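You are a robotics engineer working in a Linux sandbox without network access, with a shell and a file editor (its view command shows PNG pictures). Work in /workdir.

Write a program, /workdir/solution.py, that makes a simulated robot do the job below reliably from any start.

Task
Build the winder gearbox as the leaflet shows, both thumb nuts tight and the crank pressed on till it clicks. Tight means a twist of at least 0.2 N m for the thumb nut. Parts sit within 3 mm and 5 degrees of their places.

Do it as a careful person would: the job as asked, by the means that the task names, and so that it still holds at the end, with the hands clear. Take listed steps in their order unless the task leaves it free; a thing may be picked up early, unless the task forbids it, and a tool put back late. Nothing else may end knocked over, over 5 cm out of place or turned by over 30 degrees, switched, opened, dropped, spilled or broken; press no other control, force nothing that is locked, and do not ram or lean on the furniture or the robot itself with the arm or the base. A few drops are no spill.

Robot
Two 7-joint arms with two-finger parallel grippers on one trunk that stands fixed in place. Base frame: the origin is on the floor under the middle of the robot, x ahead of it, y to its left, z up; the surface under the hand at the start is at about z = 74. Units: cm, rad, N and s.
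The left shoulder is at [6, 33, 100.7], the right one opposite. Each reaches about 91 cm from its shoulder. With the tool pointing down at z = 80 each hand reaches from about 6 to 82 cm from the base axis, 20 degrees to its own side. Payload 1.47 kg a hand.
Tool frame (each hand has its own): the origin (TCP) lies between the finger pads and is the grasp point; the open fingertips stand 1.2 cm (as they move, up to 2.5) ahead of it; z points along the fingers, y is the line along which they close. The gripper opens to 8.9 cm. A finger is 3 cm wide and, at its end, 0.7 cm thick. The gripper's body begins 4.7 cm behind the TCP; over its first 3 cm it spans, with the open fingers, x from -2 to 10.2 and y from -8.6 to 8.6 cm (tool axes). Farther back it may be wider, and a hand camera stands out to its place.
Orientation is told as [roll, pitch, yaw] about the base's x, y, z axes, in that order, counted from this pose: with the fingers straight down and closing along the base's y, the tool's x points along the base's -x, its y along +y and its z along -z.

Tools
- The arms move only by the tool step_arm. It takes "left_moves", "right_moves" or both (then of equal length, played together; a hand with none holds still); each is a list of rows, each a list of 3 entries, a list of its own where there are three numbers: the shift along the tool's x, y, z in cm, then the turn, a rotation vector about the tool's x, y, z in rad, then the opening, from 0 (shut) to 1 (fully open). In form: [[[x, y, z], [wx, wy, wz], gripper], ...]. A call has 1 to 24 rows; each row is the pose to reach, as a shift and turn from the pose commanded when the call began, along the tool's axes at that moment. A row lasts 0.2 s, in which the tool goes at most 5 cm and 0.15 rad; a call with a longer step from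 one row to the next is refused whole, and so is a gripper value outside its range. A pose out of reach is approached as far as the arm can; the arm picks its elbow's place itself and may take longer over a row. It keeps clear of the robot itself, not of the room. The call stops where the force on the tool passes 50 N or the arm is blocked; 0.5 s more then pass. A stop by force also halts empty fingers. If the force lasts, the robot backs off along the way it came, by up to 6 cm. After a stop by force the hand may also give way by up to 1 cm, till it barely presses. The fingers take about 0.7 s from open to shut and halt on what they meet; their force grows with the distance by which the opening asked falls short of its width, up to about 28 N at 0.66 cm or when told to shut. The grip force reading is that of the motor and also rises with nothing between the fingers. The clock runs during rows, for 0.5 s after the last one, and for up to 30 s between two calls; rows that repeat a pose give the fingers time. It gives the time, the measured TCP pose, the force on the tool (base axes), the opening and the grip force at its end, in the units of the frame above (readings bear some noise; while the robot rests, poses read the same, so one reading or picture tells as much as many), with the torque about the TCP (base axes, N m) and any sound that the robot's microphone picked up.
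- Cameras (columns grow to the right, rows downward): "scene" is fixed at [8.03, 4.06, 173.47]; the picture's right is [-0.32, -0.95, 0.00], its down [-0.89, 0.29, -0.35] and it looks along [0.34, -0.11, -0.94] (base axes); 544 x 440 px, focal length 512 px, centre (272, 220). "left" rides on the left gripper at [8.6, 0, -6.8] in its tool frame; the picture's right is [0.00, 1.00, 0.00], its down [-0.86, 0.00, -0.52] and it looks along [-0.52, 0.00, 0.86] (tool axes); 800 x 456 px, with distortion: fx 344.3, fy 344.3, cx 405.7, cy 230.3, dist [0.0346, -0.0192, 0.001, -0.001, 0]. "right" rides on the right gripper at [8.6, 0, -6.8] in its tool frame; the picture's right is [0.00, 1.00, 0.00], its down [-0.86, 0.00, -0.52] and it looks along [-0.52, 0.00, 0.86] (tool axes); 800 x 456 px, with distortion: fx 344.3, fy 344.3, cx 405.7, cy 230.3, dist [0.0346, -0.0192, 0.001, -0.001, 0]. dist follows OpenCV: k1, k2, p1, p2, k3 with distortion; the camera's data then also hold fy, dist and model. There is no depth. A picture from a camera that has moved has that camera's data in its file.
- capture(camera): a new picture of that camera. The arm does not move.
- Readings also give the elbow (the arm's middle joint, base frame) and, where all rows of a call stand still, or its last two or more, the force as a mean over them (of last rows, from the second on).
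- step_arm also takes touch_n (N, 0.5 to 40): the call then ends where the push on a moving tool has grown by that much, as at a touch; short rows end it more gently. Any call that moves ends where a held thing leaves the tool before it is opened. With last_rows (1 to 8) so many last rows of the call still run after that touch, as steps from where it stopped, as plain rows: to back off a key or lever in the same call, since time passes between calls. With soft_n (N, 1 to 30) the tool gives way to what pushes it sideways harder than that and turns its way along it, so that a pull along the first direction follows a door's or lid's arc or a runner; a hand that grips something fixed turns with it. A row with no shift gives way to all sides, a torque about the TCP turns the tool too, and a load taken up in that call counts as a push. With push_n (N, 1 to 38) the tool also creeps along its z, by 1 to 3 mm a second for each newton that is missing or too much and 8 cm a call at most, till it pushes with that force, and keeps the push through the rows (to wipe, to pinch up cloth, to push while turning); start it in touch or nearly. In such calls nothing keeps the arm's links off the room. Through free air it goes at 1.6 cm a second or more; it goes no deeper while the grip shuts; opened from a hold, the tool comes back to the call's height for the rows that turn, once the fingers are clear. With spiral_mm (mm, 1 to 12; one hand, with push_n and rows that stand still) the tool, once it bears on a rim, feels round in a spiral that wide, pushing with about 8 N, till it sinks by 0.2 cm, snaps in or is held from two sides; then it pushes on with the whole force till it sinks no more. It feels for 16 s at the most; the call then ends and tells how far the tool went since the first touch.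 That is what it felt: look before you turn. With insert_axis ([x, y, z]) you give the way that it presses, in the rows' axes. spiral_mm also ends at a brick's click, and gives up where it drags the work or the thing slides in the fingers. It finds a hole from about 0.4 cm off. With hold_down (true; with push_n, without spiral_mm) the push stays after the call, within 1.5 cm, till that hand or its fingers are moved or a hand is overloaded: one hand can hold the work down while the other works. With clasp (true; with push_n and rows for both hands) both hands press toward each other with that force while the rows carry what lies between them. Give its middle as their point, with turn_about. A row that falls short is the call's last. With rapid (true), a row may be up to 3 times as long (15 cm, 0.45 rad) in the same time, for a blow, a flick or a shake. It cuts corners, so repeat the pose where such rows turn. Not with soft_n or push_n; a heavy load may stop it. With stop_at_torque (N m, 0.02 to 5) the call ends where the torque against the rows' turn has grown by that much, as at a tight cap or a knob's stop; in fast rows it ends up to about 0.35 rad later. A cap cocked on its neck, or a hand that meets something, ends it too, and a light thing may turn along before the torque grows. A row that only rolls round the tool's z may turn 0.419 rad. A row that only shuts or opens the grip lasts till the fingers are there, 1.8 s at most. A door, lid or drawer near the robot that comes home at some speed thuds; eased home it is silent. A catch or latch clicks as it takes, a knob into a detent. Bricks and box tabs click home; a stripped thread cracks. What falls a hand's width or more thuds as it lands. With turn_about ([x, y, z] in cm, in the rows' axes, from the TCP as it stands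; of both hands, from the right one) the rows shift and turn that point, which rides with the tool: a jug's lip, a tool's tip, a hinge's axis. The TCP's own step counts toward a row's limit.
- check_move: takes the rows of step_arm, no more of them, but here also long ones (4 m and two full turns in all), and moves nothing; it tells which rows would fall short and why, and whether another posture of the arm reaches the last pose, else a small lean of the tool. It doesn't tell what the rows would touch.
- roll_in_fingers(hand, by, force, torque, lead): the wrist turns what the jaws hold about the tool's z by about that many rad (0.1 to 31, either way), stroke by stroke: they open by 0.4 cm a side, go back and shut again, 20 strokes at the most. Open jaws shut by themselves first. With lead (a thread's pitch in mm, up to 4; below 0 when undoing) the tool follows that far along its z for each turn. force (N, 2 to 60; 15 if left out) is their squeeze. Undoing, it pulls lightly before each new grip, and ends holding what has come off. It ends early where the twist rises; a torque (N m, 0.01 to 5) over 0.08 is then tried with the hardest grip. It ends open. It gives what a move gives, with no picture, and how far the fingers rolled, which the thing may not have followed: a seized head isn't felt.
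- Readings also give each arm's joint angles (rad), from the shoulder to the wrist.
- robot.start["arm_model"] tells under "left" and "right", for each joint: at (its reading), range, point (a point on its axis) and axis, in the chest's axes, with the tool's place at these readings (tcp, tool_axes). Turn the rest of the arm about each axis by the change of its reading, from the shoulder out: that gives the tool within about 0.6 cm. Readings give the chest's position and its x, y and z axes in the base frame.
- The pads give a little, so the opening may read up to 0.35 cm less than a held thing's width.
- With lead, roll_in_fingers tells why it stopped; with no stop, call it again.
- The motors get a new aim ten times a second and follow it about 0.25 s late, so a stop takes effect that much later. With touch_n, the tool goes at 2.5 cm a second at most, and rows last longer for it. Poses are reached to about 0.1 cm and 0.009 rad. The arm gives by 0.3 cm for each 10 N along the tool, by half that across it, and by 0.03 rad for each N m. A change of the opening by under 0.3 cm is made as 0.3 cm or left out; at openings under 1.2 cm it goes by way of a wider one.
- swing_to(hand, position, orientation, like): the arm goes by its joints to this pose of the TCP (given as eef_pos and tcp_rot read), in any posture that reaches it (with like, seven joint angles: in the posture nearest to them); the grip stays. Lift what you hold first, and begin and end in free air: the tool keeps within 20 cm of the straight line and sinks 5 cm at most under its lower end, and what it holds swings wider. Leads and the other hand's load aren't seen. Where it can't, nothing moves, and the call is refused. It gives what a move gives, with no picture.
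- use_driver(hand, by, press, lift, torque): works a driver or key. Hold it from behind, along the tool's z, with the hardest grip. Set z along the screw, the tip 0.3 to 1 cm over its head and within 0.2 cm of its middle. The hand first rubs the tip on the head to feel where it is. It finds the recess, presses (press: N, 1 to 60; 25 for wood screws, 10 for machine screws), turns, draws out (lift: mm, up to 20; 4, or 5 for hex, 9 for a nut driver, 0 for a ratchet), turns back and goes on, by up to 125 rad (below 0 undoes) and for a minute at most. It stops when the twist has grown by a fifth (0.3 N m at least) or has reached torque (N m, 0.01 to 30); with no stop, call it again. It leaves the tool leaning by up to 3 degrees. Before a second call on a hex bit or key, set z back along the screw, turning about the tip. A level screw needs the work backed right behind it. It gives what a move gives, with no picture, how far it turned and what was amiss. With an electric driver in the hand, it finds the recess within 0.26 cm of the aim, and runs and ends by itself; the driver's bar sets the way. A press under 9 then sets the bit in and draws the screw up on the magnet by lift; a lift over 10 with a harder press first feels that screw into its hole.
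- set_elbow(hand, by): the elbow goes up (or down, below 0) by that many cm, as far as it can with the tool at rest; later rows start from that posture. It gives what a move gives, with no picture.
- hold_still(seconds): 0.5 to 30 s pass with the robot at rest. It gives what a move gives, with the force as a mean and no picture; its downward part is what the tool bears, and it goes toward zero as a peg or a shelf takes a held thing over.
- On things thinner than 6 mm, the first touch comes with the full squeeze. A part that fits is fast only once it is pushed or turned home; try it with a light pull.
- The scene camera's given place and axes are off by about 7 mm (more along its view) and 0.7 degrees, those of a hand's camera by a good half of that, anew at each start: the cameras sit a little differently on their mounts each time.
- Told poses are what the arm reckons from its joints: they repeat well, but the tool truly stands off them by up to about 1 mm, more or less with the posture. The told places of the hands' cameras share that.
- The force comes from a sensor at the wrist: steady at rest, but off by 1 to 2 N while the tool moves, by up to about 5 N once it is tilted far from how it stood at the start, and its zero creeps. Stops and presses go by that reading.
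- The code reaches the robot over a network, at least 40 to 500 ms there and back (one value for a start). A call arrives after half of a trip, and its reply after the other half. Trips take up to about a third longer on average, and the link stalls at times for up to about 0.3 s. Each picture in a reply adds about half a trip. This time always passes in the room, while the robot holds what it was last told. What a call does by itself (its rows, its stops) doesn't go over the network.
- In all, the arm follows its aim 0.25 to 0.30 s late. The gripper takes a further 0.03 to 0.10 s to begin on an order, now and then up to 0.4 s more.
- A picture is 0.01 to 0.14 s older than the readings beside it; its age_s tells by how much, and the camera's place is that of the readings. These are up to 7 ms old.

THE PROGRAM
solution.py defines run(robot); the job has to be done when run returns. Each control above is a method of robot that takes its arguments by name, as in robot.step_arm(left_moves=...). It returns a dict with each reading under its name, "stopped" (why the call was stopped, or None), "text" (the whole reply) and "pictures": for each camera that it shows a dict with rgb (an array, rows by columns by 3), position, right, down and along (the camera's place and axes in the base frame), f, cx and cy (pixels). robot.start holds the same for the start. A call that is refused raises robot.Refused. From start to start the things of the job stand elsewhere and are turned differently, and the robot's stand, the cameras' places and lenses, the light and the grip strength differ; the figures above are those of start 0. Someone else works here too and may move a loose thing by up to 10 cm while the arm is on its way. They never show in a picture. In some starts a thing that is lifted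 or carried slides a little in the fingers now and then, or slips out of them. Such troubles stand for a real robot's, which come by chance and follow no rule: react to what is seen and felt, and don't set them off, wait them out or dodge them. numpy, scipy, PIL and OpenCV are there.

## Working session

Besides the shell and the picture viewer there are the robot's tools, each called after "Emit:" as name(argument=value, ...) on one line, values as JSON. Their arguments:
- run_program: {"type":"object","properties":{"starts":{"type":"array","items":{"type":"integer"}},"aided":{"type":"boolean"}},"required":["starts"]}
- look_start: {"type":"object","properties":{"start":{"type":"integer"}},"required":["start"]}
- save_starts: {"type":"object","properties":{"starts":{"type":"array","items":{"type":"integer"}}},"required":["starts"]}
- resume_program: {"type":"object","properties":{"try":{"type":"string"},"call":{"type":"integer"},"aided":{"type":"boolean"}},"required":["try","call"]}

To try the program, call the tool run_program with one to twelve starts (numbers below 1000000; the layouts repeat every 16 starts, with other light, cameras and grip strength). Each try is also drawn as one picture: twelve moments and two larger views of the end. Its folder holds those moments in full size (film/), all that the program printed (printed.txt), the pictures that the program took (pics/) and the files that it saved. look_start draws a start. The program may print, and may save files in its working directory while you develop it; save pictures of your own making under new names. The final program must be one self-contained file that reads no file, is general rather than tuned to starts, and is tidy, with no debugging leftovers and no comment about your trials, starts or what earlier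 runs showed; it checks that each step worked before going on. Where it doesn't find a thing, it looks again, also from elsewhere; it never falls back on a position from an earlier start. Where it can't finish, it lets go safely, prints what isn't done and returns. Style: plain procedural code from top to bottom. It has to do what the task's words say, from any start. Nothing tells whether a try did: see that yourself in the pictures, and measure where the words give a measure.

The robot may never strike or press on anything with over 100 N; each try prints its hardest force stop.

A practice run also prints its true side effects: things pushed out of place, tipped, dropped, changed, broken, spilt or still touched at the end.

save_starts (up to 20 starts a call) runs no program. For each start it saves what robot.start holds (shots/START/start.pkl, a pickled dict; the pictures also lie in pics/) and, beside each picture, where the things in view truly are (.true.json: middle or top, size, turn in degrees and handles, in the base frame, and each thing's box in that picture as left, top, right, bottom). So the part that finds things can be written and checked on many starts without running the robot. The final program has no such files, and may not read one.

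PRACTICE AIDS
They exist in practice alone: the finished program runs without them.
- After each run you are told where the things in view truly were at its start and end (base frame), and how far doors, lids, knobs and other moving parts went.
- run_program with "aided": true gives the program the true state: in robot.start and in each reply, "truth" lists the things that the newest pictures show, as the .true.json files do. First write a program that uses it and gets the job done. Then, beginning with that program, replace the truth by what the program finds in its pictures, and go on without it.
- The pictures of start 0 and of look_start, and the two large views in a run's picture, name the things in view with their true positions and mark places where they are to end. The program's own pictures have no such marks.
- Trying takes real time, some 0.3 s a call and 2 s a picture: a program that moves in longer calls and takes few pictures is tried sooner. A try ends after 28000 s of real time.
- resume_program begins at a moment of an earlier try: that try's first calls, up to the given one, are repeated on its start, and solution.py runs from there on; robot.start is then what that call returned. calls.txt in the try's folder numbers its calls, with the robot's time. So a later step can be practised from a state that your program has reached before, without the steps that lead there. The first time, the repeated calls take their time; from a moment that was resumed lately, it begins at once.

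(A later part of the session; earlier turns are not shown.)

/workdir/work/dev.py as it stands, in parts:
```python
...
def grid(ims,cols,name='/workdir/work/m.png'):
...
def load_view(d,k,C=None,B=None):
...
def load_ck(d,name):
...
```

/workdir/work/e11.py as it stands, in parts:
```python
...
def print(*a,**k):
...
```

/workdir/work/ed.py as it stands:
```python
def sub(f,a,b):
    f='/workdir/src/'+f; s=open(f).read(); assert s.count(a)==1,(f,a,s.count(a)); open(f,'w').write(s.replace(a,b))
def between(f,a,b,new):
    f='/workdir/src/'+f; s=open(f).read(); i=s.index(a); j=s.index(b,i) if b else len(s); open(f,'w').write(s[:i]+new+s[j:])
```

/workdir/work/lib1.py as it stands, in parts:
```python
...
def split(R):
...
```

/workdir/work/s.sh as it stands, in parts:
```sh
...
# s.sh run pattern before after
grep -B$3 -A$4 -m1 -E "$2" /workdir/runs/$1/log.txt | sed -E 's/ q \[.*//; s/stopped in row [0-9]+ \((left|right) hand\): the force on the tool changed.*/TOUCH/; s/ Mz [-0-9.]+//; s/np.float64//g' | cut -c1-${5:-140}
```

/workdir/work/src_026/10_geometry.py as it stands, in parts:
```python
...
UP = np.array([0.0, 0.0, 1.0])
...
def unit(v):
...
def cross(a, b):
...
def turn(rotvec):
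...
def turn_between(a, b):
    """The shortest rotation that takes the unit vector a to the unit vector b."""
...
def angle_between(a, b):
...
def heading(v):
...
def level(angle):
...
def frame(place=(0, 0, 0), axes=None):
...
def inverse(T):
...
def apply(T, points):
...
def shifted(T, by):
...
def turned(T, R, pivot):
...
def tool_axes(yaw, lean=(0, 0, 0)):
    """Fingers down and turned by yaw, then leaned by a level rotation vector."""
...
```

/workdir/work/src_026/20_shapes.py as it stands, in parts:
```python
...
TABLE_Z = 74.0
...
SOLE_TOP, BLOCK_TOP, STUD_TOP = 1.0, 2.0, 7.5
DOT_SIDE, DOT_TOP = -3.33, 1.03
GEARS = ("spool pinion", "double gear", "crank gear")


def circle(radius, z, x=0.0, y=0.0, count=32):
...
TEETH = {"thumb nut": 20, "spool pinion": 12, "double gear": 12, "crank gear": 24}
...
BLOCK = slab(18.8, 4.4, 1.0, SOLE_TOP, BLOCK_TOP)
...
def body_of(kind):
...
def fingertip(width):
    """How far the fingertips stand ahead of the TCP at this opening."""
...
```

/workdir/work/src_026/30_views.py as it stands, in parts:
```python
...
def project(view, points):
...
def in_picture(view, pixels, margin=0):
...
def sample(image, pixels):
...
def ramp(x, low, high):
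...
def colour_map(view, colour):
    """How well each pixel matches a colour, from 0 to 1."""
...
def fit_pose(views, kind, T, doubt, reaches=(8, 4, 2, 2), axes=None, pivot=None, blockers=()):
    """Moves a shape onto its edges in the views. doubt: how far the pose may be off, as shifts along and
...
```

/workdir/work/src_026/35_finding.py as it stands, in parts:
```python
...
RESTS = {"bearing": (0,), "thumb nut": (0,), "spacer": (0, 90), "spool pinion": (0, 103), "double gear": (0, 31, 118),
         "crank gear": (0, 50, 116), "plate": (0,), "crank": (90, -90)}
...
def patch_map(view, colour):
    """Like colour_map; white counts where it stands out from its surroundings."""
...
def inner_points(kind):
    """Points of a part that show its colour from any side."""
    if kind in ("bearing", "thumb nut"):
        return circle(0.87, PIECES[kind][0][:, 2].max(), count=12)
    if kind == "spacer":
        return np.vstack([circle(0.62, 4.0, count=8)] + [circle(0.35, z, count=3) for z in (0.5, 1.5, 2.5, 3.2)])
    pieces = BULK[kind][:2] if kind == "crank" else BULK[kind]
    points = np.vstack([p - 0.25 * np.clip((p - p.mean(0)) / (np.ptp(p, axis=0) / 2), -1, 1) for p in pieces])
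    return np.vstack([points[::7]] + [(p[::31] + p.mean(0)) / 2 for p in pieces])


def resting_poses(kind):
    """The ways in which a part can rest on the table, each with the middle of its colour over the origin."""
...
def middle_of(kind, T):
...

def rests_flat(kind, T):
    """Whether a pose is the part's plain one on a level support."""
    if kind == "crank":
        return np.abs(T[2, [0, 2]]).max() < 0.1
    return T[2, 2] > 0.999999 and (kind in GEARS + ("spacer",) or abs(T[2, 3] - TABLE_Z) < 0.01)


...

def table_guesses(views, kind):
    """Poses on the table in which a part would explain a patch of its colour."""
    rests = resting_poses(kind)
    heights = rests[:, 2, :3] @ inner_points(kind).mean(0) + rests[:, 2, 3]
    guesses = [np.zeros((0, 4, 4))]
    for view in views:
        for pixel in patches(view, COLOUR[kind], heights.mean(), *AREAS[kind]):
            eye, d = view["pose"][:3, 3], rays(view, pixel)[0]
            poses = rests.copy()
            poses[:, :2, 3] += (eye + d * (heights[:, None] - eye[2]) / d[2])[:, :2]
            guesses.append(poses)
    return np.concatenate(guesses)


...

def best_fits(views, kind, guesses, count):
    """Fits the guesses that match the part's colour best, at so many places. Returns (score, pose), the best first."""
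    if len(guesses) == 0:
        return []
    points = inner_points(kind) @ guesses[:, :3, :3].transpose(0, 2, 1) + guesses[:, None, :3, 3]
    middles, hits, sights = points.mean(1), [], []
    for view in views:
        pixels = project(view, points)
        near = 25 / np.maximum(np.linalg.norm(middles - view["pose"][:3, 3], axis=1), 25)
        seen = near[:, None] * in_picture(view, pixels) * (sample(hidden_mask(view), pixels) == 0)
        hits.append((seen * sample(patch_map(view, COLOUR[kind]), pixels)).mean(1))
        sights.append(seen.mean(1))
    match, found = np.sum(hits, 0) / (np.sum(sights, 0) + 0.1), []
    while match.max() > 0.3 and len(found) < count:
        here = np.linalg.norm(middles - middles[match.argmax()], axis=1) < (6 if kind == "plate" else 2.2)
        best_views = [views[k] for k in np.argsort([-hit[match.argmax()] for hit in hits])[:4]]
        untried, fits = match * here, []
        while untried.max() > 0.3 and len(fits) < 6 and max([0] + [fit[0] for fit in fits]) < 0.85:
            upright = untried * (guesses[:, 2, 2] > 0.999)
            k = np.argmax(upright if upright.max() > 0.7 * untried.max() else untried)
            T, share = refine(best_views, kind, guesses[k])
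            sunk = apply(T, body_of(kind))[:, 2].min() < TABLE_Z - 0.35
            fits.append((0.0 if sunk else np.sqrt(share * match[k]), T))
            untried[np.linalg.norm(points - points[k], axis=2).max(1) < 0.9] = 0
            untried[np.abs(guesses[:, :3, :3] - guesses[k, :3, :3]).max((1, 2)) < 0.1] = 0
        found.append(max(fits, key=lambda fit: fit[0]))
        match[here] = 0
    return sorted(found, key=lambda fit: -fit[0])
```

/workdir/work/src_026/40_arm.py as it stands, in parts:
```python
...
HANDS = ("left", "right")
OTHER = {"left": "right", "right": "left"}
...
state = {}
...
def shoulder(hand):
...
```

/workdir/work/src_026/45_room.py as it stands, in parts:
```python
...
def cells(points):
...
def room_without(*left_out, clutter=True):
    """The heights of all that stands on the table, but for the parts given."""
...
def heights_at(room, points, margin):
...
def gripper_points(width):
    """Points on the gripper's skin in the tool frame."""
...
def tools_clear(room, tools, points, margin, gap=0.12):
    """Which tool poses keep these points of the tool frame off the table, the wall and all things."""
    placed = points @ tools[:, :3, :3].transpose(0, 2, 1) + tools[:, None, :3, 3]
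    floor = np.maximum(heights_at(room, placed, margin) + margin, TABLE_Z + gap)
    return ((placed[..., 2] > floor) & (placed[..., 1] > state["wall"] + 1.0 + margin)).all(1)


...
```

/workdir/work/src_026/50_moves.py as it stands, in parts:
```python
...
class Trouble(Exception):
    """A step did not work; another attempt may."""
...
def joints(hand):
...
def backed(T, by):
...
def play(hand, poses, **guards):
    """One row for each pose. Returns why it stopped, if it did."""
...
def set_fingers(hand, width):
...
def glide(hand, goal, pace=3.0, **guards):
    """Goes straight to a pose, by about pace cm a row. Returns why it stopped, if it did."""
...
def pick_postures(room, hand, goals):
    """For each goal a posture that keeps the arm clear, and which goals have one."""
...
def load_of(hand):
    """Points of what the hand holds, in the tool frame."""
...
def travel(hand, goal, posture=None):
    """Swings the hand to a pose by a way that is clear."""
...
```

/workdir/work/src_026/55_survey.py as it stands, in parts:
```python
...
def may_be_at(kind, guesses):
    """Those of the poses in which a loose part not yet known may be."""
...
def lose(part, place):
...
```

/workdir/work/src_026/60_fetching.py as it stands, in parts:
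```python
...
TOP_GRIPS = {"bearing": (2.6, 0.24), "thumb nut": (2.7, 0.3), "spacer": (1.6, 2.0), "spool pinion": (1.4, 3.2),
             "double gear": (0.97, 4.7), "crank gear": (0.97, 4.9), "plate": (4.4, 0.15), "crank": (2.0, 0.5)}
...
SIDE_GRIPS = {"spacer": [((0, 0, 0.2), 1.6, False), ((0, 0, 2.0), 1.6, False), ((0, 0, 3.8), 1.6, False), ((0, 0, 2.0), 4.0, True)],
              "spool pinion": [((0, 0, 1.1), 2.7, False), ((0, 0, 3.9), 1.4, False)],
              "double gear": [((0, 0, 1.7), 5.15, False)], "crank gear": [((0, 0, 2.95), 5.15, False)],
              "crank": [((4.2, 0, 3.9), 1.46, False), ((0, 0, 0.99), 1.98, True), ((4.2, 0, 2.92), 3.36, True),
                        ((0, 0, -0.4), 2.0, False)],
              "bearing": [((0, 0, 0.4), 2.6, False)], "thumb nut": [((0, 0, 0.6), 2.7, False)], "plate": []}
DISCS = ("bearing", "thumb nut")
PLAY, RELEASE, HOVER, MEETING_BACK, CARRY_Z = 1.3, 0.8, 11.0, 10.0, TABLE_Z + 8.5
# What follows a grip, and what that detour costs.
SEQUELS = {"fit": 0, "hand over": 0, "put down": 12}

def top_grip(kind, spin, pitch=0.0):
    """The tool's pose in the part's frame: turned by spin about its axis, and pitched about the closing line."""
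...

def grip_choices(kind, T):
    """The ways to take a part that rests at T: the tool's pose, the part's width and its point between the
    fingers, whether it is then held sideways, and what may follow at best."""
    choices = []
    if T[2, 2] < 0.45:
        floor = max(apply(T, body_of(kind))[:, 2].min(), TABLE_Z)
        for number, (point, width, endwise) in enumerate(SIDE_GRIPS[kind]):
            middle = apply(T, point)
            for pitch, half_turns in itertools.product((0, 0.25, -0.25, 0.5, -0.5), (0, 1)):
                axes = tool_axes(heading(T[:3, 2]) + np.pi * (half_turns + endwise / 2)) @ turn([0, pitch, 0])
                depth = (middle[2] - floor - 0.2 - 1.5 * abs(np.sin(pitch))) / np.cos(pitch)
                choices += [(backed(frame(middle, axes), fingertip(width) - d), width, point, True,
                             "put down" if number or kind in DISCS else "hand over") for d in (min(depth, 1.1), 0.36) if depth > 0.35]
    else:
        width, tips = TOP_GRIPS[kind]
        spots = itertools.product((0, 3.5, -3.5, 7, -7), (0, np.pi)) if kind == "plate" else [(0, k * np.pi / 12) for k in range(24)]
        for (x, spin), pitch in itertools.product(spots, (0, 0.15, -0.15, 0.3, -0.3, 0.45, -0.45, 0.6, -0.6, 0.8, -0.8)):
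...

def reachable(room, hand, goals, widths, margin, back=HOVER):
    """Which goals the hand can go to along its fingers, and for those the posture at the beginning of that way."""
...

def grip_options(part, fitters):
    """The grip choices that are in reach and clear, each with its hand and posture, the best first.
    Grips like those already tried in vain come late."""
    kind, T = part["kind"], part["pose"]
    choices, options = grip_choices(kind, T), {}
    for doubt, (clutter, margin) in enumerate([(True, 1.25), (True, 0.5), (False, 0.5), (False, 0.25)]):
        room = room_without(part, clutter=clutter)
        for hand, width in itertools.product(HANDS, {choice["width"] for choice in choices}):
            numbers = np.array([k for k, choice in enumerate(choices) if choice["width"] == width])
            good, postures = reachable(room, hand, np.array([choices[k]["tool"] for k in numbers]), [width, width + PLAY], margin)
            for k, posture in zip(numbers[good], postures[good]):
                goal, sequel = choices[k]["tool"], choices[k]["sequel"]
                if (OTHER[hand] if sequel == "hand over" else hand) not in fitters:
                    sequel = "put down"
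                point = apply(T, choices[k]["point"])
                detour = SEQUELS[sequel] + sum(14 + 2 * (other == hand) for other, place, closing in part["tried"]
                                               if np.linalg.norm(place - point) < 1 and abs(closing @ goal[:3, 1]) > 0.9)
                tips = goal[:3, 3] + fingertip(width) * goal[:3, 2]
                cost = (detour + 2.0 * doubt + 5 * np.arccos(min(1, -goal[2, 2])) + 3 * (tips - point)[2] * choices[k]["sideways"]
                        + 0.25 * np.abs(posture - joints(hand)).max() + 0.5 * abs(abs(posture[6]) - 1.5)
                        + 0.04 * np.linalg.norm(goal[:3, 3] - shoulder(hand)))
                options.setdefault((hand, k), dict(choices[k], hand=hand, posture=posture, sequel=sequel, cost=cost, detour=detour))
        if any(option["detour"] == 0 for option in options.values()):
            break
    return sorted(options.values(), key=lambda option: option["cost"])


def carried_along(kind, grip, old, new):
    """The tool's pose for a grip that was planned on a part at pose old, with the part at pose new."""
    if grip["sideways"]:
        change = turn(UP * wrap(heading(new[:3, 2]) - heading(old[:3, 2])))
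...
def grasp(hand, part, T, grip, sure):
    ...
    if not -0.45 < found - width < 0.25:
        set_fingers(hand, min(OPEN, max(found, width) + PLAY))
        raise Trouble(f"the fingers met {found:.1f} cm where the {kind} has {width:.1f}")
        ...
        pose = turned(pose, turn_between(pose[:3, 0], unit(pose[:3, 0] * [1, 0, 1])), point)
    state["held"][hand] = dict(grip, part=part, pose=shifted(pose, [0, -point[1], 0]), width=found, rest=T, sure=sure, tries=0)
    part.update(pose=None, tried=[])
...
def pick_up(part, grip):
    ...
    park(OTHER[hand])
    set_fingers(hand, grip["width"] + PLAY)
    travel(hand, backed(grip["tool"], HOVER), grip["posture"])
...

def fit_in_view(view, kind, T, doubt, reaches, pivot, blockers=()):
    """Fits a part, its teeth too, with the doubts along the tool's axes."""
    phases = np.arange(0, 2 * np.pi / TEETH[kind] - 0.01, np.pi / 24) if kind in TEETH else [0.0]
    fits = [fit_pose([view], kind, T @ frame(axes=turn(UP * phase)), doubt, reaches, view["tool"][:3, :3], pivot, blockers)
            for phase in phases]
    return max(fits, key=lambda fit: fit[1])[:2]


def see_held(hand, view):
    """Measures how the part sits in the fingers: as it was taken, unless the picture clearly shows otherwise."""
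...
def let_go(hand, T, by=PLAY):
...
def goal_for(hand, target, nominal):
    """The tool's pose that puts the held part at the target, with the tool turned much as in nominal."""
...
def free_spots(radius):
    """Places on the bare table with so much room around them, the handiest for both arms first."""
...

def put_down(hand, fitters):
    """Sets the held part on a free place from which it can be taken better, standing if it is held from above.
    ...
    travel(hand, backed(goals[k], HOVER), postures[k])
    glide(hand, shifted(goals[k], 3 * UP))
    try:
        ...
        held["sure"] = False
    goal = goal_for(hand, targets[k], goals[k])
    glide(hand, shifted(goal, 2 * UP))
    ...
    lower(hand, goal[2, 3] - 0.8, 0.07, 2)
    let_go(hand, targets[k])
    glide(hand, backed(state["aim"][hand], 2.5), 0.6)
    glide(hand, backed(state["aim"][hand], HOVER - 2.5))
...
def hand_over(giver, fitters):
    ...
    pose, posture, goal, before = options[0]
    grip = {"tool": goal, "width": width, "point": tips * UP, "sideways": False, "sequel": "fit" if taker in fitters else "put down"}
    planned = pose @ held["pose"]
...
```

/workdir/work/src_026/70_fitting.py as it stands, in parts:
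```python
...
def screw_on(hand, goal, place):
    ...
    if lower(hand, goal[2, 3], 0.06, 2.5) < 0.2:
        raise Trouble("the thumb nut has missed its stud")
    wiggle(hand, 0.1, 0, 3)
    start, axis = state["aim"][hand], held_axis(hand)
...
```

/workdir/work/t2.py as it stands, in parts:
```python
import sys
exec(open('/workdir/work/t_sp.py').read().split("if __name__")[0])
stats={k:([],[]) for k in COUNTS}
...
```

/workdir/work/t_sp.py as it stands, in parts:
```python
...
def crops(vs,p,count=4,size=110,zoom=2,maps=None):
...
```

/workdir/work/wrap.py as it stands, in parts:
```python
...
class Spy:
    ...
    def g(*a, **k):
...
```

```bash
cd /workdir; cat > /tmp/p.py <<'E'
exec(open('/workdir/work/ed.py').read())
sub('20_shapes.py','GEARS = ("spool pinion", "double gear", "crank gear")\n','GEARS = ("spool pinion", "double gear", "crank gear")\nDISCS = ("bearing", "thumb nut")\n')
sub('35_finding.py','if kind in ("bearing", "thumb nut"):','if kind in DISCS:')
between('35_finding.py','def rests_flat','def table_guesses','''def settled(kind, T):
    """The pose in which a part that is about at T would rest on the table."""
    spin = turn(UP * (heading(T[2, :2]) - np.pi / 2) * (kind not in ("plate", "crank")))
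    ups = [spin @ [0, np.sin(tilt), np.cos(tilt)] for tilt in np.radians(RESTS[kind] + (90, 180) * (kind in DISCS))]
    T = turned(T, turn_between(T[:3, :3] @ max(ups, key=lambda up: up @ T[2, :3]), UP), middle_of(kind, T))
    return shifted(T, UP * (TABLE_Z - apply(T, body_of(kind))[:, 2].min()))


def rests_flat(kind, T):
    """Whether a pose is a plain one on a level support."""
    if kind == "crank":
        return np.abs(T[2, [0, 2]]).max() < 0.1
    if kind in GEARS + ("spacer",) and T[2, 2] > 0.999999:
        return True
    return kind not in GEARS and np.abs(settled(kind, T) - T).max() < 0.01


def refine(views, kind, T, slack=1.0):
    """Fits a resting part closely, its teeth too, and flat on the table unless it clearly leans on something.
    Returns its pose and the share of its outline that fits."""
    spin, flat = 0.2 * (kind not in ("bearing", "spacer")), rests_flat(kind, T)
    if not flat:
        doubt, axes = (slack, slack, slack, 0.15, 0.15, spin), None
    elif kind != "crank" and abs(T[2, 2]) < 0.5:
        doubt, axes = (slack, slack, 0, 0, 0, 0.2), np.eye(3)
    else:
        lean, height = 0.06 * (kind == "crank"), 0.15 * (kind in GEARS + ("crank", "spacer"))
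        doubt, axes = (slack, slack, height, lean, lean, spin), turn(UP * heading(T[:3, 0]))
    reaches = (16, 8, 8, 4, 2, 2) if kind == "plate" else (8, 4, 2, 2)
    phases = np.arange(0, 2 * np.pi / TEETH[kind] - 0.01, np.pi / 24) if kind in TEETH else [0.0]
    fits = [fit_pose(views, kind, T @ frame(axes=turn(UP * phase)), doubt, reaches, axes, middle_of(kind, T)) for phase in phases]
    T, share = max(fits, key=lambda fit: fit[1])[:2]
    rest = settled(kind, T)
    if not flat and rests_flat(kind, rest) and np.abs(rest - T).max() < 1.0:
        rest, fitting = refine(views, kind, rest, slack)
        if fitting > share - 0.04:
            return rest, fitting
    return T, share


''')
sub('45_room.py','heights_at(room, placed, margin) + margin, TABLE_Z + gap)','heights_at(room, placed, margin) + margin - 0.2, TABLE_Z + gap)')
sub('60_fetching.py','DISCS = ("bearing", "thumb nut")\n','')
between('60_fetching.py','def grip_choices','def reachable','''def make_grip(tool_pose, width, point, sequel, lays=(np.eye(3),), sideways=False):
    """A way to hold a part: the tool's pose, the part's width and its point between the fingers, what may follow
    at best, and how the part may be turned when it is set down."""
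    return {"tool": tool_pose, "width": width, "point": point, "sequel": sequel, "lays": lays, "sideways": sideways, "play": PLAY}


def top_grips(kind, T):
    width, tips = TOP_GRIPS[kind]
    spots = itertools.product((0, 3.5, -3.5, 7, -7), (0, np.pi)) if kind == "plate" else [(0, k * np.pi / 12) for k in range(24)]
    return [make_grip(T @ frame((x, 0, 0)) @ top_grip(kind, spin, pitch), width, (x, 0, tips), "put down" if x or pitch else "fit")
            for (x, spin), pitch in itertools.product(spots, (0, 0.15, -0.15, 0.3, -0.3, 0.45, -0.45, 0.6, -0.6, 0.8, -0.8))]


def side_grips(kind, T):
    """Grips on a part that lies. A disc that stands on edge is to be set down aslant, so that it falls flat."""
    floor, grips = max(apply(T, body_of(kind))[:, 2].min(), TABLE_Z), []
    lays = [turn(0.7 * unit(cross(T[:3, 2], UP))) @ T[:3, :3]] if kind in DISCS else [settled(kind, T)[:3, :3], T[:3, :3]]
    for number, (point, width, endwise) in enumerate(SIDE_GRIPS[kind]):
        middle = apply(T, point)
        for pitch, half_turns in itertools.product((0, 0.25, -0.25, 0.5, -0.5, 0.75, -0.75), (0, 1)):
            axes = tool_axes(heading(T[:3, 2]) + np.pi * (half_turns + endwise / 2)) @ turn([0, pitch, 0])
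            aside = np.clip(2.6 * pitch, -0.9, 0.9) * (abs(pitch) > 0.3)
            depth = (middle[2] - floor - 0.2 - (1.5 - abs(aside)) * abs(np.sin(pitch))) / np.cos(pitch)
            sequel = "put down" if number or aside or kind in DISCS or axes[:, 2] @ T[:3, 2] < -0.1 else "hand over"
            grips += [make_grip(frame(middle, axes) @ frame((aside, 0, d - fingertip(width))), width, point, sequel, lays, True)
                      for d in (min(depth, 1.1), 0.36) if depth > 0.35]
    return grips


def tipping_grips(kind, T):
    """Grips on a disc that lies upside down, from which it can be stood on edge."""
    width = TOP_GRIPS[kind][0]
    tools = [backed(frame(T[:3, 3], tool_axes(k * np.pi / 12) @ turn([0, -0.45, 0])), fingertip(width) - 0.45) for k in range(24)]
    return [make_grip(pose, width, (0, 0, 0), "put down", [turn(1.45 * pose[:3, 1]) @ T[:3, :3]]) for pose in tools]


def tight_grips(kind, T, grips):
    """Variants for a part that lies close to other things: off its middle, shallower, and with less play."""
    variants = []
    for grip, aside, higher in itertools.product(grips, (0, 0.5, -0.5, 0.95, -0.95), (0, 0.2)):
        pose = shifted(grip["tool"], aside * level(heading(grip["tool"][:3, 0])) + higher * UP)
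        x, _, z = apply(inverse(pose), apply(T, grip["point"]) + 0.55 * UP * (grip["point"][2] > 0 and not grip["sideways"]))
        if abs(x) < 1.2 and fingertip(grip["width"]) - z > 0.28:
            variants.append(dict(grip, tool=pose, play=0.6, sequel="put down"))
    return variants


''')
between('60_fetching.py','def grip_options','def carried_along','''def grip_options(part, fitters):
    """The grips that are in reach and clear, each with its hand and posture, the best first.
    Grips like those already tried in vain come late."""
    kind, T, options = part["kind"], part["pose"], {}
    grips = (top_grips if T[2, 2] > 0.45 else tipping_grips if kind in DISCS and T[2, 2] < -0.9 else side_grips)(kind, T)
    grips = [grip for grip in grips if grip["tool"][2, 2] < -0.55]
    for doubt, (clutter, margin, tight) in enumerate([(True, 1.25, False), (True, 0.5, False), (False, 0.5, False),
                                                      (False, 0.25, False), (True, 0.25, True), (False, 0.25, True)]):
        if any(option["detour"] < (TRIED if tight else 1) for option in options.values()):
            break
        room, choices = room_without(part, clutter=clutter), tight_grips(kind, T, grips) if tight else grips
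        for hand, width in itertools.product(HANDS, {choice["width"] for choice in choices}):
            numbers = np.array([k for k, choice in enumerate(choices) if choice["width"] == width])
            good, postures = reachable(room, hand, np.array([choices[k]["tool"] for k in numbers]),
                                       [width, width + choices[0]["play"]], margin)
            for k, posture in zip(numbers[good], postures[good]):
                goal, sequel, point = choices[k]["tool"], choices[k]["sequel"], apply(T, choices[k]["point"])
                if (OTHER[hand] if sequel == "hand over" else hand) not in fitters:
                    sequel = "put down"
                detour = SEQUELS[sequel] + sum(TRIED + 2 * (other == hand) for other, place, closing in part["tried"]
                                               if np.linalg.norm(place - point) < 1 and abs(closing @ goal[:3, 1]) > 0.9)
                tips = goal[:3, 3] + fingertip(width) * goal[:3, 2]
                cost = (detour + 2.0 * doubt + 5 * np.arccos(min(1, -goal[2, 2])) + 0.5 * abs(abs(posture[6]) - 1.5)
                        + 3 * (tips - point)[2] * (choices[k]["sideways"] or tight) + abs((tips - point) @ goal[:3, 0]) * tight
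                        + 0.25 * np.abs(posture - joints(hand)).max() + 0.04 * np.linalg.norm(goal[:3, 3] - shoulder(hand)))
                options.setdefault((hand, k, tight), dict(choices[k], hand=hand, posture=posture, sequel=sequel, cost=cost, detour=detour))
    return sorted(options.values(), key=lambda option: option["cost"])


''')
sub('60_fetching.py','''# What follows a grip, and what that detour costs.
SEQUELS = {"fit": 0, "hand over": 0, "put down": 12}''','''# What follows a grip and what that detour costs, and the cost of a grip that was tried in vain.
SEQUELS, TRIED = {"fit": 0, "hand over": 0, "put down": 12}, 14''')
sub('60_fetching.py','set_fingers(hand, grip["width"] + PLAY)','set_fingers(hand, grip["width"] + grip["play"])')
sub('60_fetching.py','max(found, width) + PLAY))','max(found, width) + grip["play"]))')
sub('60_fetching.py','width=found, rest=T, sure=sure','width=found, sure=sure')
between('60_fetching.py','def put_down','    glide(hand, shifted(goals[k], 3 * UP))','''def places_to_put(hand, fitters):
    """Free places for the held part, as (the detour that taking it from there would mean, its pose, the tool's pose
    and the posture before it)."""
    held, room, offers = state["held"][hand], room_without(), []
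    for axes in held["lays"]:
        body = body_of(held["part"]["kind"]) @ axes.T
        middle = np.append((body.min(0) + body.max(0))[:2] / 2, body[:, 2].min())
        fingers = apply(frame(-middle, axes) @ inverse(held["pose"]), gripper_points(held["width"]))
        middle[2] += min(0.0, fingers[:, 2].min() - 0.12)
        rests = np.array([frame(axes=turn(UP * spin)) @ frame(-middle, axes) for spin in np.arange(12) * np.pi / 6])
        for spot in free_spots(min(np.linalg.norm((body - middle)[:, :2], axis=1).max() + 2.0, 6.0))[:60]:
            targets = frame(spot) @ rests
            goals = targets @ inverse(held["pose"])
            good, postures = reachable(room, hand, goals, [held["width"] + PLAY], 0.5)
            good &= tools_clear(room, goals, load_of(hand), 1.0, -0.1)
            if good.any():
                k = np.argmin(np.abs(postures - joints(hand)).max(1) + 99 * ~good)
                options = grip_options(dict(held["part"], pose=settled(held["part"]["kind"], targets[k])), fitters)
                offers.append((options[0]["detour"] if options else 99, targets[k], goals[k], postures[k]))
                if offers[-1][0] == 0 or not fitters or len(offers) == 12:
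                    return offers
    return offers


def put_down(hand, fitters):
    """Sets the held part on a free place from which it can be taken better."""
    held, offers = state["held"][hand], places_to_put(hand, fitters)
    part, kind = held["part"], held["part"]["kind"]
    if not offers:
        raise Trouble(f"there is no free place for the {kind}")
    _, target, goal, posture = min(offers, key=lambda offer: offer[0])
    travel(hand, backed(goal, HOVER), posture)
''')
sub('60_fetching.py','shifted(goals[k], 3 * UP)','shifted(goal, 3 * UP)')
sub('60_fetching.py','goal = goal_for(hand, targets[k], goals[k])','goal = goal_for(hand, target, goal)')
sub('60_fetching.py','''    let_go(hand, targets[k])
''','''    rest = settled(kind, target)
    let_go(hand, rest)
    if angle_between(rest[:3, 2], target[:3, 2]) > 0.3:
        lose(part, target[:3, 3])
''')
sub('60_fetching.py','''{"tool": goal, "width": width, "point": tips * UP, "sideways": False, "sequel": "fit" if taker in fitters else "put down"}''','''make_grip(goal, width, tips * UP, "fit" if taker in fitters else "put down")''')
sub('70_fitting.py','''        raise Trouble("the thumb nut has missed its stud")
''','''        held, over = state["held"][hand], frame((0, 0, 1.2), turn([np.pi, 0, 0]))
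        held.update(pose=held["pose"] @ over, lays=[over[:3, :3]], sequel="put down")
        raise Trouble("the thumb nut does not take the thread this way up")
''')
E
python3 /tmp/p.py; grep -n '"rest"' src/*.py
cat > work/t4.py <<'E'
exec(open('/workdir/work/dev.py').read())
def fake(d,ck):
    load_ck(d,ck); now={}
    for h in HANDS:
        now[h+'_joint angles']=state['parked'][h]; now[h+'_grip_width']=3.0
    state['now']=now
def show(part,fitters=HANDS):
    t=time.time(); o=grip_options(part,fitters)
    print(part['kind'],part['pose'][:3,3],len(o),'%.1fs'%(time.time()-t),[(g['hand'],g['sequel'],g['play'],round(g['cost'],1),apply(inverse(g['tool'])@part['pose'],g['point']).round(2),round(g['tool'][2,2],2)) for g in o[:1]])
if __name__=='__main__':
  def lying(x,y,a): 
    R=turn_between(UP,level(a)); return frame((x,y,74.8),R)@frame((0,0,-2))
  for s,ck,kind,T in ((2,'7','spacer',lying(52.6,-3.3,-0.78)),(2,'7','spacer',lying(52.6,-3.3,0.78)),(15,'7','spacer',lying(79.2,-1.6,1.57)),(6,'7','spacer',frame((64.8,1.3,75))),(7,'10','bearing',frame((64.3,-15.7,75))),(9,'11','bearing',frame((59.7,-9.7,74))),
        (11,'2','bearing',frame((61.7,-3.6,76))),(12,'9','bearing',frame((61.6,-10.5,80.9))),(14,'13','thumb nut',frame((44,0,75.2),turn([np.pi,0,0]))),(14,'13','thumb nut',frame((44,0,75.38),turn([np.pi/2,0,0])))):
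    fake('/workdir/runs/026_start%d'%s,ck); state['held']={}
    for p in state['parts']:
        if p['kind']==kind and not p['placed']: p['pose']=None
    show(dict(kind=kind,pose=T,tried=[]))
  fake('/workdir/runs/026_start4','end'); h=state['held']['left']; h['lays']=[settled('spool pinion',h['rest'])[:3,:3],h['rest'][:3,:3]]
  t=time.time(); print([(o[0],o[1][:3,3],o[1][2,2]) for o in places_to_put('left',HANDS)],time.time()-t)
E
python3 work/t4.py
```

```text
spacer [51.178 -1.893 74.8  ] 10 0.3s [('right', 'put down', 1.3, np.float64(23.8), array([-0.9 , -0.  ,  2.15]), np.float64(-0.88))]
spacer [51.178 -4.707 74.8  ] 20 0.3s [('left', 'put down', 1.3, np.float64(19.1), array([-0.  ,  0.  ,  1.91]), np.float64(-1.0))]
spacer [79.198 -3.6   74.8  ] 0 0.3s []
spacer [64.8  1.3 75. ] 152 0.3s [('right', 'fit', 1.3, np.float64(5.4), array([0.  , 0.  , 2.51]), np.float64(-1.0))]
bearing [ 64.3 -15.7  75. ] 2 0.4s [('right', 'fit', 1.3, np.float64(9.6), array([0. , 0. , 2.5]), np.float64(-1.0))]
bearing [59.7 -9.7 74. ] 26 1.3s [('right', 'put down', 0.6, np.float64(23.9), array([-0.5,  0. ,  2.5]), np.float64(-1.0))]
bearing [61.7 -3.6 76. ] 188 0.7s [('right', 'fit', 1.3, np.float64(9.0), array([0. , 0. , 2.5]), np.float64(-1.0))]
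bearing [ 61.6 -10.5  80.9] 131 0.7s [('right', 'fit', 1.3, np.float64(9.4), array([0. , 0. , 2.5]), np.float64(-1.0))]
thumb nut [44.   0.  75.2] 42 0.5s [('left', 'put down', 1.3, np.float64(16.7), array([0.  , 0.  , 2.04]), np.float64(-0.9))]
thumb nut [44.    0.   75.38] 56 0.4s [('right', 'put down', 1.3, np.float64(11.6), array([ 0.  , -0.  ,  1.39]), np.float64(-1.0))]
[] 1.262338399887085
```

```bash
cd /workdir; cat > /tmp/p.py <<'E'
exec(open('/workdir/work/ed.py').read())
sub('60_fetching.py','''        for pitch, half_turns in itertools.product((0, 0.25, -0.25, 0.5, -0.5, 0.75, -0.75), (0, 1)):
''','''        for (pitch, aside), half_turns in itertools.product(slants, (0, 1)):
''')
sub('60_fetching.py','''            aside = np.clip(2.6 * pitch, -0.9, 0.9) * (abs(pitch) > 0.3)
''','')
sub('60_fetching.py','''    for number, (point, width, endwise) in enumerate(SIDE_GRIPS[kind]):
''','''    slants = [(0, 0)] + [(way * p, way * a) for p, a in ((0.25, 0), (0.5, 0), (0.5, 0.9), (0.75, 0.9)) for way in (1, -1)]
    for number, (point, width, endwise) in enumerate(SIDE_GRIPS[kind]):
''')
E
python3 /tmp/p.py; cat > work/t3.py <<'E'
exec(open('/workdir/work/t4.py').read().split("if __name__")[0])
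fake('/workdir/runs/026_start4','end'); held=state['held']['left']; room=room_without()
print(held['pose'],held['rest'],held['width'])
for axes in [settled('spool pinion',held['rest'])[:3,:3],held['rest'][:3,:3]]:
        body = body_of(held["part"]["kind"]) @ axes.T
        middle = np.append((body.min(0) + body.max(0))[:2] / 2, body[:, 2].min())
        fingers = apply(frame(-middle, axes) @ inverse(held["pose"]), gripper_points(held["width"])); print(axes[2],fingers[:,2].min())
        middle[2] += min(0.0, fingers[:, 2].min() - 0.12)
        rests = np.array([frame(axes=turn(UP * spin)) @ frame(-middle, axes) for spin in np.arange(12) * np.pi / 6])
        spots=free_spots(min(np.linalg.norm((body - middle)[:, :2], axis=1).max() + 2.0, 6.0)); print(len(spots),spots[:5])
        goals = frame(spots[0])@rests @ inverse(held["pose"])
        print(goals[0][2], reachable(room,'left',goals,[held['width']+PLAY],0.5)[0], tools_clear(room, goals, load_of('left'), 1.0, -0.1))
fake('/workdir/runs/026_start15','7'); print(state['tall'][cells(np.c_[np.arange(76,86,0.5),np.full(20,-1.6)])])
T=frame((79.2,-1.6,74.8),turn_between(UP,level(1.57)))@frame((0,0,-2))
g=side_grips('spacer',T); g=[x for x in g if x['width']==4]; g+=tight_grips('spacer',T,g); G=np.array([x['tool'] for x in g]); room=room_without(clutter=False)
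ok=tools_clear(room,G,gripper_points(4.0),0.25,0.05); print(len(g),ok.sum(),np.unique(G[ok,0,2].round(2)))
for h in HANDS: print(h,np.unique(G[pick_postures(room,h,G)[1],0,2].round(2)))
E
python3 work/t3.py
```

```text
[[ 0.288 -0.358  0.888 -1.173]
 [-0.772 -0.635 -0.006  0.028]
 [ 0.566 -0.684 -0.459  2.352]
 [ 0.     0.     0.     1.   ]] [[ 0.305  0.13   0.943 46.352]
 [ 0.315  0.921 -0.229 -5.937]
 [-0.898  0.367  0.24  75.087]
 [ 0.     0.     0.     1.   ]] 2.72
[-0.902  0.369 -0.225] -0.8300006854228625
159 [[ 41.  -6.  74.]
 [ 41. -18.  74.]
 [ 38.  24.  74.]
 [ 62.   3.  74.]
 [ 62.   0.  74.]]
[-0.591  0.464 -0.66  77.607] [False False False False False False False False False False False False] [ True  True  True  True  True  True  True  True  True  True  True  True]
[-0.898  0.367  0.24 ] -0.5497639177209734
159 [[ 41.  -6.  74.]
 [ 41. -18.  74.]
 [ 38.  24.  74.]
 [ 62.   3.  74.]
 [ 62.   0.  74.]]
[-0.176  0.459 -0.871 77.501] [False False False False False False False False False False False False] [ True  True  True  True  True  True  True  True  True  True  True  True]
[ 0.   0.   0.   0.   0.   0.   0.   0.   0.   0.  75.8 76.6 77.4 78.2 79.  79.8 80.6 81.4 82.2 83. ]
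50 0 []
left [0.48]
right [0.48]
```

```bash
cd /workdir; cat > /tmp/p.py <<'E'
exec(open('/workdir/work/ed.py').read())
sub('35_finding.py','''    phases = np.arange(0, 2 * np.pi / TEETH[kind] - 0.01, np.pi / 24) if kind in TEETH else [0.0]
    fits = [fit_pose(views, kind, T @ frame(axes=turn(UP * phase)), doubt, reaches, axes, middle_of(kind, T)) for phase in phases]
    T, share = max(fits, key=lambda fit: fit[1])[:2]
''','''    T, share = fit_part(views, kind, T, doubt, reaches, axes, middle_of(kind, T))
''')
sub('35_finding.py','''def refine(views''','''def fit_part(views, kind, T, *manner):
    """Like fit_pose, trying teeth in every phase, which the pose that it returns leaves out."""
    if kind not in TEETH:
        return fit_pose(views, kind, T, *manner)[:2]
    fits = [fit_pose(views, kind, T @ frame(axes=turn(UP * phase)), *manner)
            for phase in np.arange(0, 2 * np.pi / TEETH[kind] - 0.01, np.pi / 24)]
    best, share, _ = max(fits, key=lambda fit: fit[1])
    return frame(best[:3, 3], turn_between(T[:3, 2], best[:3, 2]) @ T[:3, :3]), share


def refine(views''')
sub('35_finding.py','Fits a resting part closely, its teeth too, and flat','Fits a resting part closely, flat')
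between('60_fetching.py','def fit_in_view','def see_held','''def fit_in_view(view, kind, T, doubt, reaches, pivot, blockers=()):
    """Fits a part with the doubts along the tool's axes."""
    return fit_part([view], kind, T, doubt, reaches, view["tool"][:3, :3], pivot, blockers)


''')
E
python3 /tmp/p.py; cat > work/t3.py <<'E'
exec(open('/workdir/work/t4.py').read().split("if __name__")[0])
fake('/workdir/runs/026_start15','7')
for p in state['parts']:
    if p['kind']=='spacer' and not p['placed']: p['pose']=None
T=frame((79.2,-1.6,74.8),turn_between(UP,level(1.57)))@frame((0,0,-2))
g=side_grips('spacer',T); g+=tight_grips('spacer',T,g); G=np.array([x['tool'] for x in g]); room=room_without(clutter=False)
for w in (1.6,4.0):
    W=np.array([x['width']==w for x in g])
    ok=tools_clear(room,G,gripper_points(w),0.25,0.05)&tools_clear(room,G,gripper_points(w+0.6),0.25,0.05)&W; print(w,W.sum(),ok.sum(),np.unique(G[ok,0,2].round(2)))
    for h in HANDS: print(h,np.unique(G[pick_postures(room,h,G)[1]&W,0,2].round(2)),(pick_postures(room,h,G)[1]&ok).sum(), (reachable(room,h,G,[w,w+0.6],0.25)[0]&W).sum())
print(state['base'][:3,3])
E
python3 work/t3.py
```

```text
1.6 150 0 []
left [] 0 0
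right [] 0 0
4.0 50 6 [0.]
left [0.48] 0 0
right [0.48] 0 0
[63.456 -6.987 74.   ]
```

```bash
cd /workdir; cat > /tmp/p.py <<'E'
exec(open('/workdir/work/ed.py').read())
between('60_fetching.py','def make_grip','def top_grips','''def make_grip(tool_pose, width, point, sequel, lays=(np.eye(3),), sideways=False, spare=0.55):
    """A way to hold a part: the tool's pose, the part's width and its point between the fingers, what may follow
    at best, how the part may be turned when it is set down, and how far above the point the pads still find hold."""
    return {"tool": tool_pose, "width": width, "point": point, "sequel": sequel, "lays": lays, "sideways": sideways,
            "spare": spare, "play": PLAY}


''')
sub('60_fetching.py','''        middle = apply(T, point)
''','''        middle, spare = apply(T, point), 0.5 * endwise
''')
sub('60_fetching.py','''width, point, sequel, lays, True)
                      for d in (min(depth, 1.1), 0.36) if depth > 0.35]''','''width, point, sequel, lays, True, spare)
                      for d in (min(depth, 1.1), 0.36 - spare) if depth > 0.35 - spare]''')
sub('60_fetching.py','@ T[:3, :3]]) for pose in tools]','@ T[:3, :3]], spare=0) for pose in tools]')
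sub('60_fetching.py','''+ 0.55 * UP * (grip["point"][2] > 0 and not grip["sideways"]))''','''+ grip["spare"] * UP)''')
E
python3 /tmp/p.py; python3 work/t4.py | cut -c1-170 | head -10
cat > work/t3.py <<'E'
exec(open('/workdir/work/t_sp.py').read().split("if __name__")[0])
d='/workdir/runs/026_start6'; load_ck(d,'7'); p=(64.8,1.3,77)
for q in state['parts']:
    if q['kind']=='spacer' and not q['placed']: q['pose']=None
vs=[load_view(d,k) for k in range(75,84)]
T=frame((64.8,1.3,75))
for v in vs: 
    T2,s=refine([v],'spacer',T,0.4); px=project(v,apply(T2,inner_points('spacer')))
    print(v['id'],T2[:3,3],round(s,2),sample(patch_map(v,'white'),px[None]).mean().round(2))
grid(crops(vs,p,6,140,2)+crops(vs,p,6,140,2,maps=lambda v:patch_map(v,'white')),6)
E
python3 work/t3.py
```

```text
spacer [51.178 -1.893 74.8  ] 10 0.4s [('right', 'put down', 1.3, np.float64(23.8), array([-0.9 , -0.  ,  2.15]), np.float64(-0.88))]
spacer [51.178 -4.707 74.8  ] 20 0.4s [('left', 'put down', 1.3, np.float64(19.1), array([-0.  ,  0.  ,  1.91]), np.float64(-1.0))]
spacer [79.198 -3.6   74.8  ] 4 0.4s [('right', 'put down', 1.3, np.float64(24.9), array([0.  , 0.  , 2.54]), np.float64(-0.88))]
spacer [64.8  1.3 75. ] 152 0.4s [('right', 'fit', 1.3, np.float64(5.4), array([0.  , 0.  , 2.51]), np.float64(-1.0))]
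bearing [ 64.3 -15.7  75. ] 2 0.4s [('right', 'fit', 1.3, np.float64(9.6), array([0. , 0. , 2.5]), np.float64(-1.0))]
bearing [59.7 -9.7 74. ] 26 1.2s [('right', 'put down', 0.6, np.float64(23.9), array([-0.5,  0. ,  2.5]), np.float64(-1.0))]
bearing [61.7 -3.6 76. ] 188 0.7s [('right', 'fit', 1.3, np.float64(9.0), array([0. , 0. , 2.5]), np.float64(-1.0))]
bearing [ 61.6 -10.5  80.9] 131 0.7s [('right', 'fit', 1.3, np.float64(9.4), array([0. , 0. , 2.5]), np.float64(-1.0))]
thumb nut [44.   0.  75.2] 42 0.4s [('left', 'put down', 1.3, np.float64(16.7), array([0.  , 0.  , 2.04]), np.float64(-0.9))]
thumb nut [44.    0.   75.38] 72 0.4s [('right', 'put down', 1.3, np.float64(11.6), array([ 0.  , -0.  ,  1.39]), np.float64(-1.0))]
75 [64.839  1.565 74.993] 0.79 0.9
76 [64.81   1.539 74.989] 0.87 0.96
77 [64.802  1.51  74.981] 0.78 1.0
78 [64.865  1.42  74.991] 0.94 0.96
79 [64.884  1.398 74.996] 0.9 0.9
80 [64.784  1.397 75.035] 0.8 0.99
81 [64.815  1.541 74.998] 0.83 1.0
82 [64.804  1.481 74.959] 0.79 0.96
83 [64.851  1.55  74.949] 0.88 0.93
```

View /workdir/work/m.png

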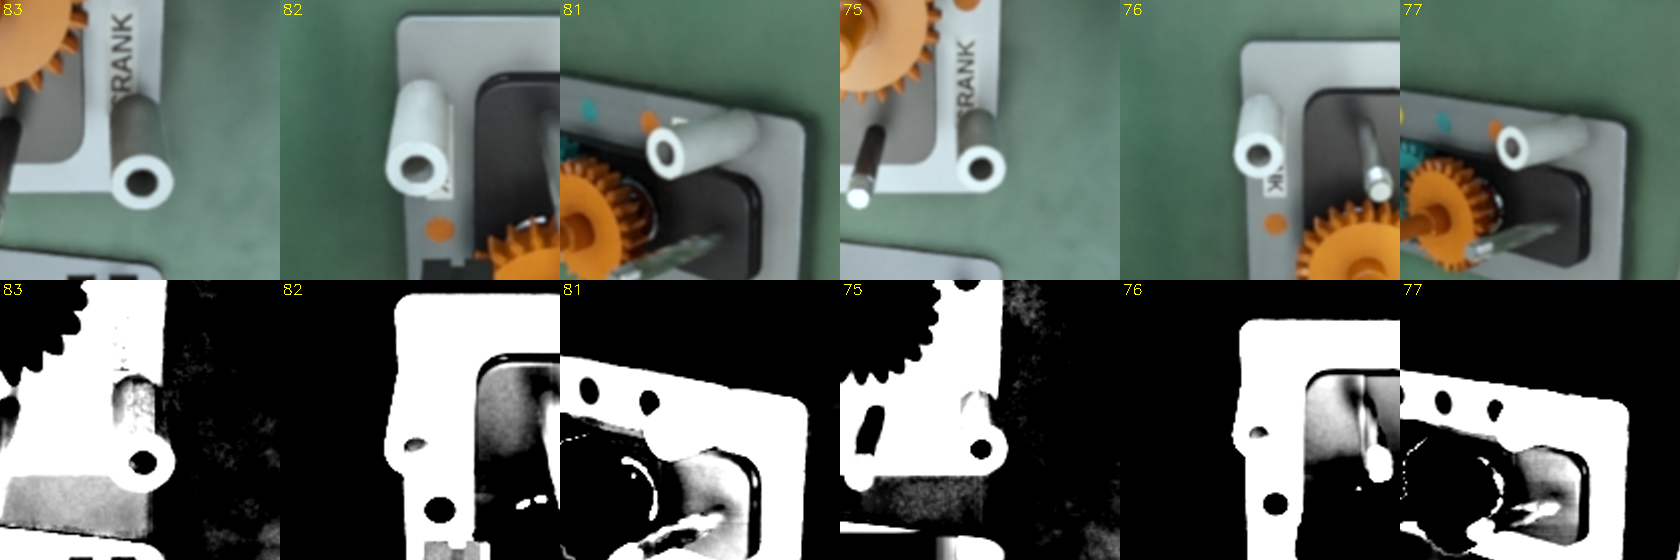

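```bash
cd /workdir; cat > /tmp/p.py <<'E'
exec(open('/workdir/work/ed.py').read())
sub('35_finding.py','''def best_fits(views''','''def spacer_guesses(views, base):
    """Poses on the base, which is much of a spacer's colour, in which a spacer's rim and sides would run along edges."""
    places = np.array([(x, y, BLOCK_TOP if abs(x) < 9.4 and abs(y) < 2.2 else SOLE_TOP)
                       for x in np.arange(-11, 11.1, 0.25) for y in np.arange(-4.5, 4.6, 0.25)])
    rests = shifted_all(resting_poses("spacer")[:13], -TABLE_Z * UP)
    poses = base @ np.concatenate([shifted_all(rests, place) for place in places])
    axes, contrast = poses[:, None, :3, 2], np.zeros(len(poses))
    for view in views:
        sight = poses[:, None, :3, 3] + 2 * axes - view["pose"][:3, 3]
        across = np.cross(axes, sight)
        across /= np.linalg.norm(across, axis=2, keepdims=True)
        radial = circle(1, 0, count=8) @ poses[:, :3, :3].transpose(0, 2, 1)
        outward = np.concatenate([radial] + [across, -across] * 4, 1)
        heights = np.c_[np.repeat(4.0 * ((sight * axes).sum(2) < 0), 8, 1), np.tile(np.arange(8) * 0.45 + 0.4, (len(poses), 1))]
        inner, outer = [project(view, poses[:, None, :3, 3] + heights[..., None] * axes + radius * outward) for radius in (0.62, 0.98)]
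        bright = colour_map(view, "bright")
        step = np.abs(sample(bright, inner) - sample(bright, outer)) * sample(patch_map(view, "white"), inner)
        contrast += (ramp(step, 0.03, 0.2) * in_picture(view, inner)).mean(1)
    return poses[np.argsort(-contrast)[:25]]


def best_fits(views''')
sub('35_finding.py','''    rests = shifted_all(resting_poses("spacer")[:13], -TABLE_Z * UP)
    poses = base @ np.concatenate([shifted_all(rests, place) for place in places])
''','''    poses = np.concatenate([base @ frame(place - TABLE_Z * UP) @ rests for place in places])
''')
sub('35_finding.py','''    places = np.array([(x, y, BLOCK''','''    rests = resting_poses("spacer")[:13]
    places = np.array([(x, y, BLOCK''')
E
python3 /tmp/p.py; cat > work/t3.py <<'E'
exec(open('/workdir/work/t_sp.py').read().split("if __name__")[0])
import re
def test(d,ck,ids):
    load_ck(d,ck)
    for q in state['parts']:
        if q['kind']=='spacer' and not q['placed']: q['pose']=None
    vs=[load_view(d,k) for k in ids]; t=time.time()
    g=may_be_at('spacer',spacer_guesses(vs,state['base'])); t1=time.time()-t
    print(d[-8:],ids[0],len(ids),[(round(float(s),2),*middle_of('spacer',T).round(1).tolist(),round(float(T[2,2]),1)) for s,T in best_fits(vs,'spacer',g,3)],'%.1f %.1f'%(t1,time.time()-t))
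for s in (6,2,15,0,9,12,7):
    d='/workdir/runs/026_start%d'%s; L=open(d+'/log.txt').read(); L=L[L.index('CHECKPOINT 7 '):]
    for m in re.findall(r'candidates spacer \[([0-9, ]+)\]',L)[:4]: test(d,'7',[int(x) for x in m.split(',')])
E
python3 work/t3.py
```

```text
Traceback (most recent call last):
  File "/workdir/work/t3.py", line 12, in <module>
    for m in re.findall(r'candidates spacer \[([0-9, ]+)\]',L)[:4]: test(d,'7',[int(x) for x in m.split(',')])
                                                                    ~~~~^^^^^^^^^^^^^^^^^^^^^^^^^^^^^^^^^^^^^^
  File "/workdir/work/t3.py", line 8, in test
    g=may_be_at('spacer',spacer_guesses(vs,state['base'])); t1=time.time()-t
                         ~~~~~~~~~~~~~~^^^^^^^^^^^^^^^^^^
  File "/workdir/src/35_finding.py", line 206, in spacer_guesses
    step = np.abs(sample(bright, inner) - sample(bright, outer)) * sample(patch_map(view, "white"), inner)
                  ~~~~~~^^^^^^^^^^^^^^^
  File "/workdir/src/30_views.py", line 56, in sample
    values = cv2.remap(image, grid[..., 0], grid[..., 1], cv2.INTER_LINEAR, borderMode=cv2.BORDER_REPLICATE)
cv2.error: OpenCV(4.12.0) /io/opencv/modules/imgproc/src/imgwarp.cpp:1713: error: (-215:Assertion failed) dst.cols < SHRT_MAX && dst.rows < SHRT_MAX && src.cols < SHRT_MAX && src.rows < SHRT_MAX in function 'remap'
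```

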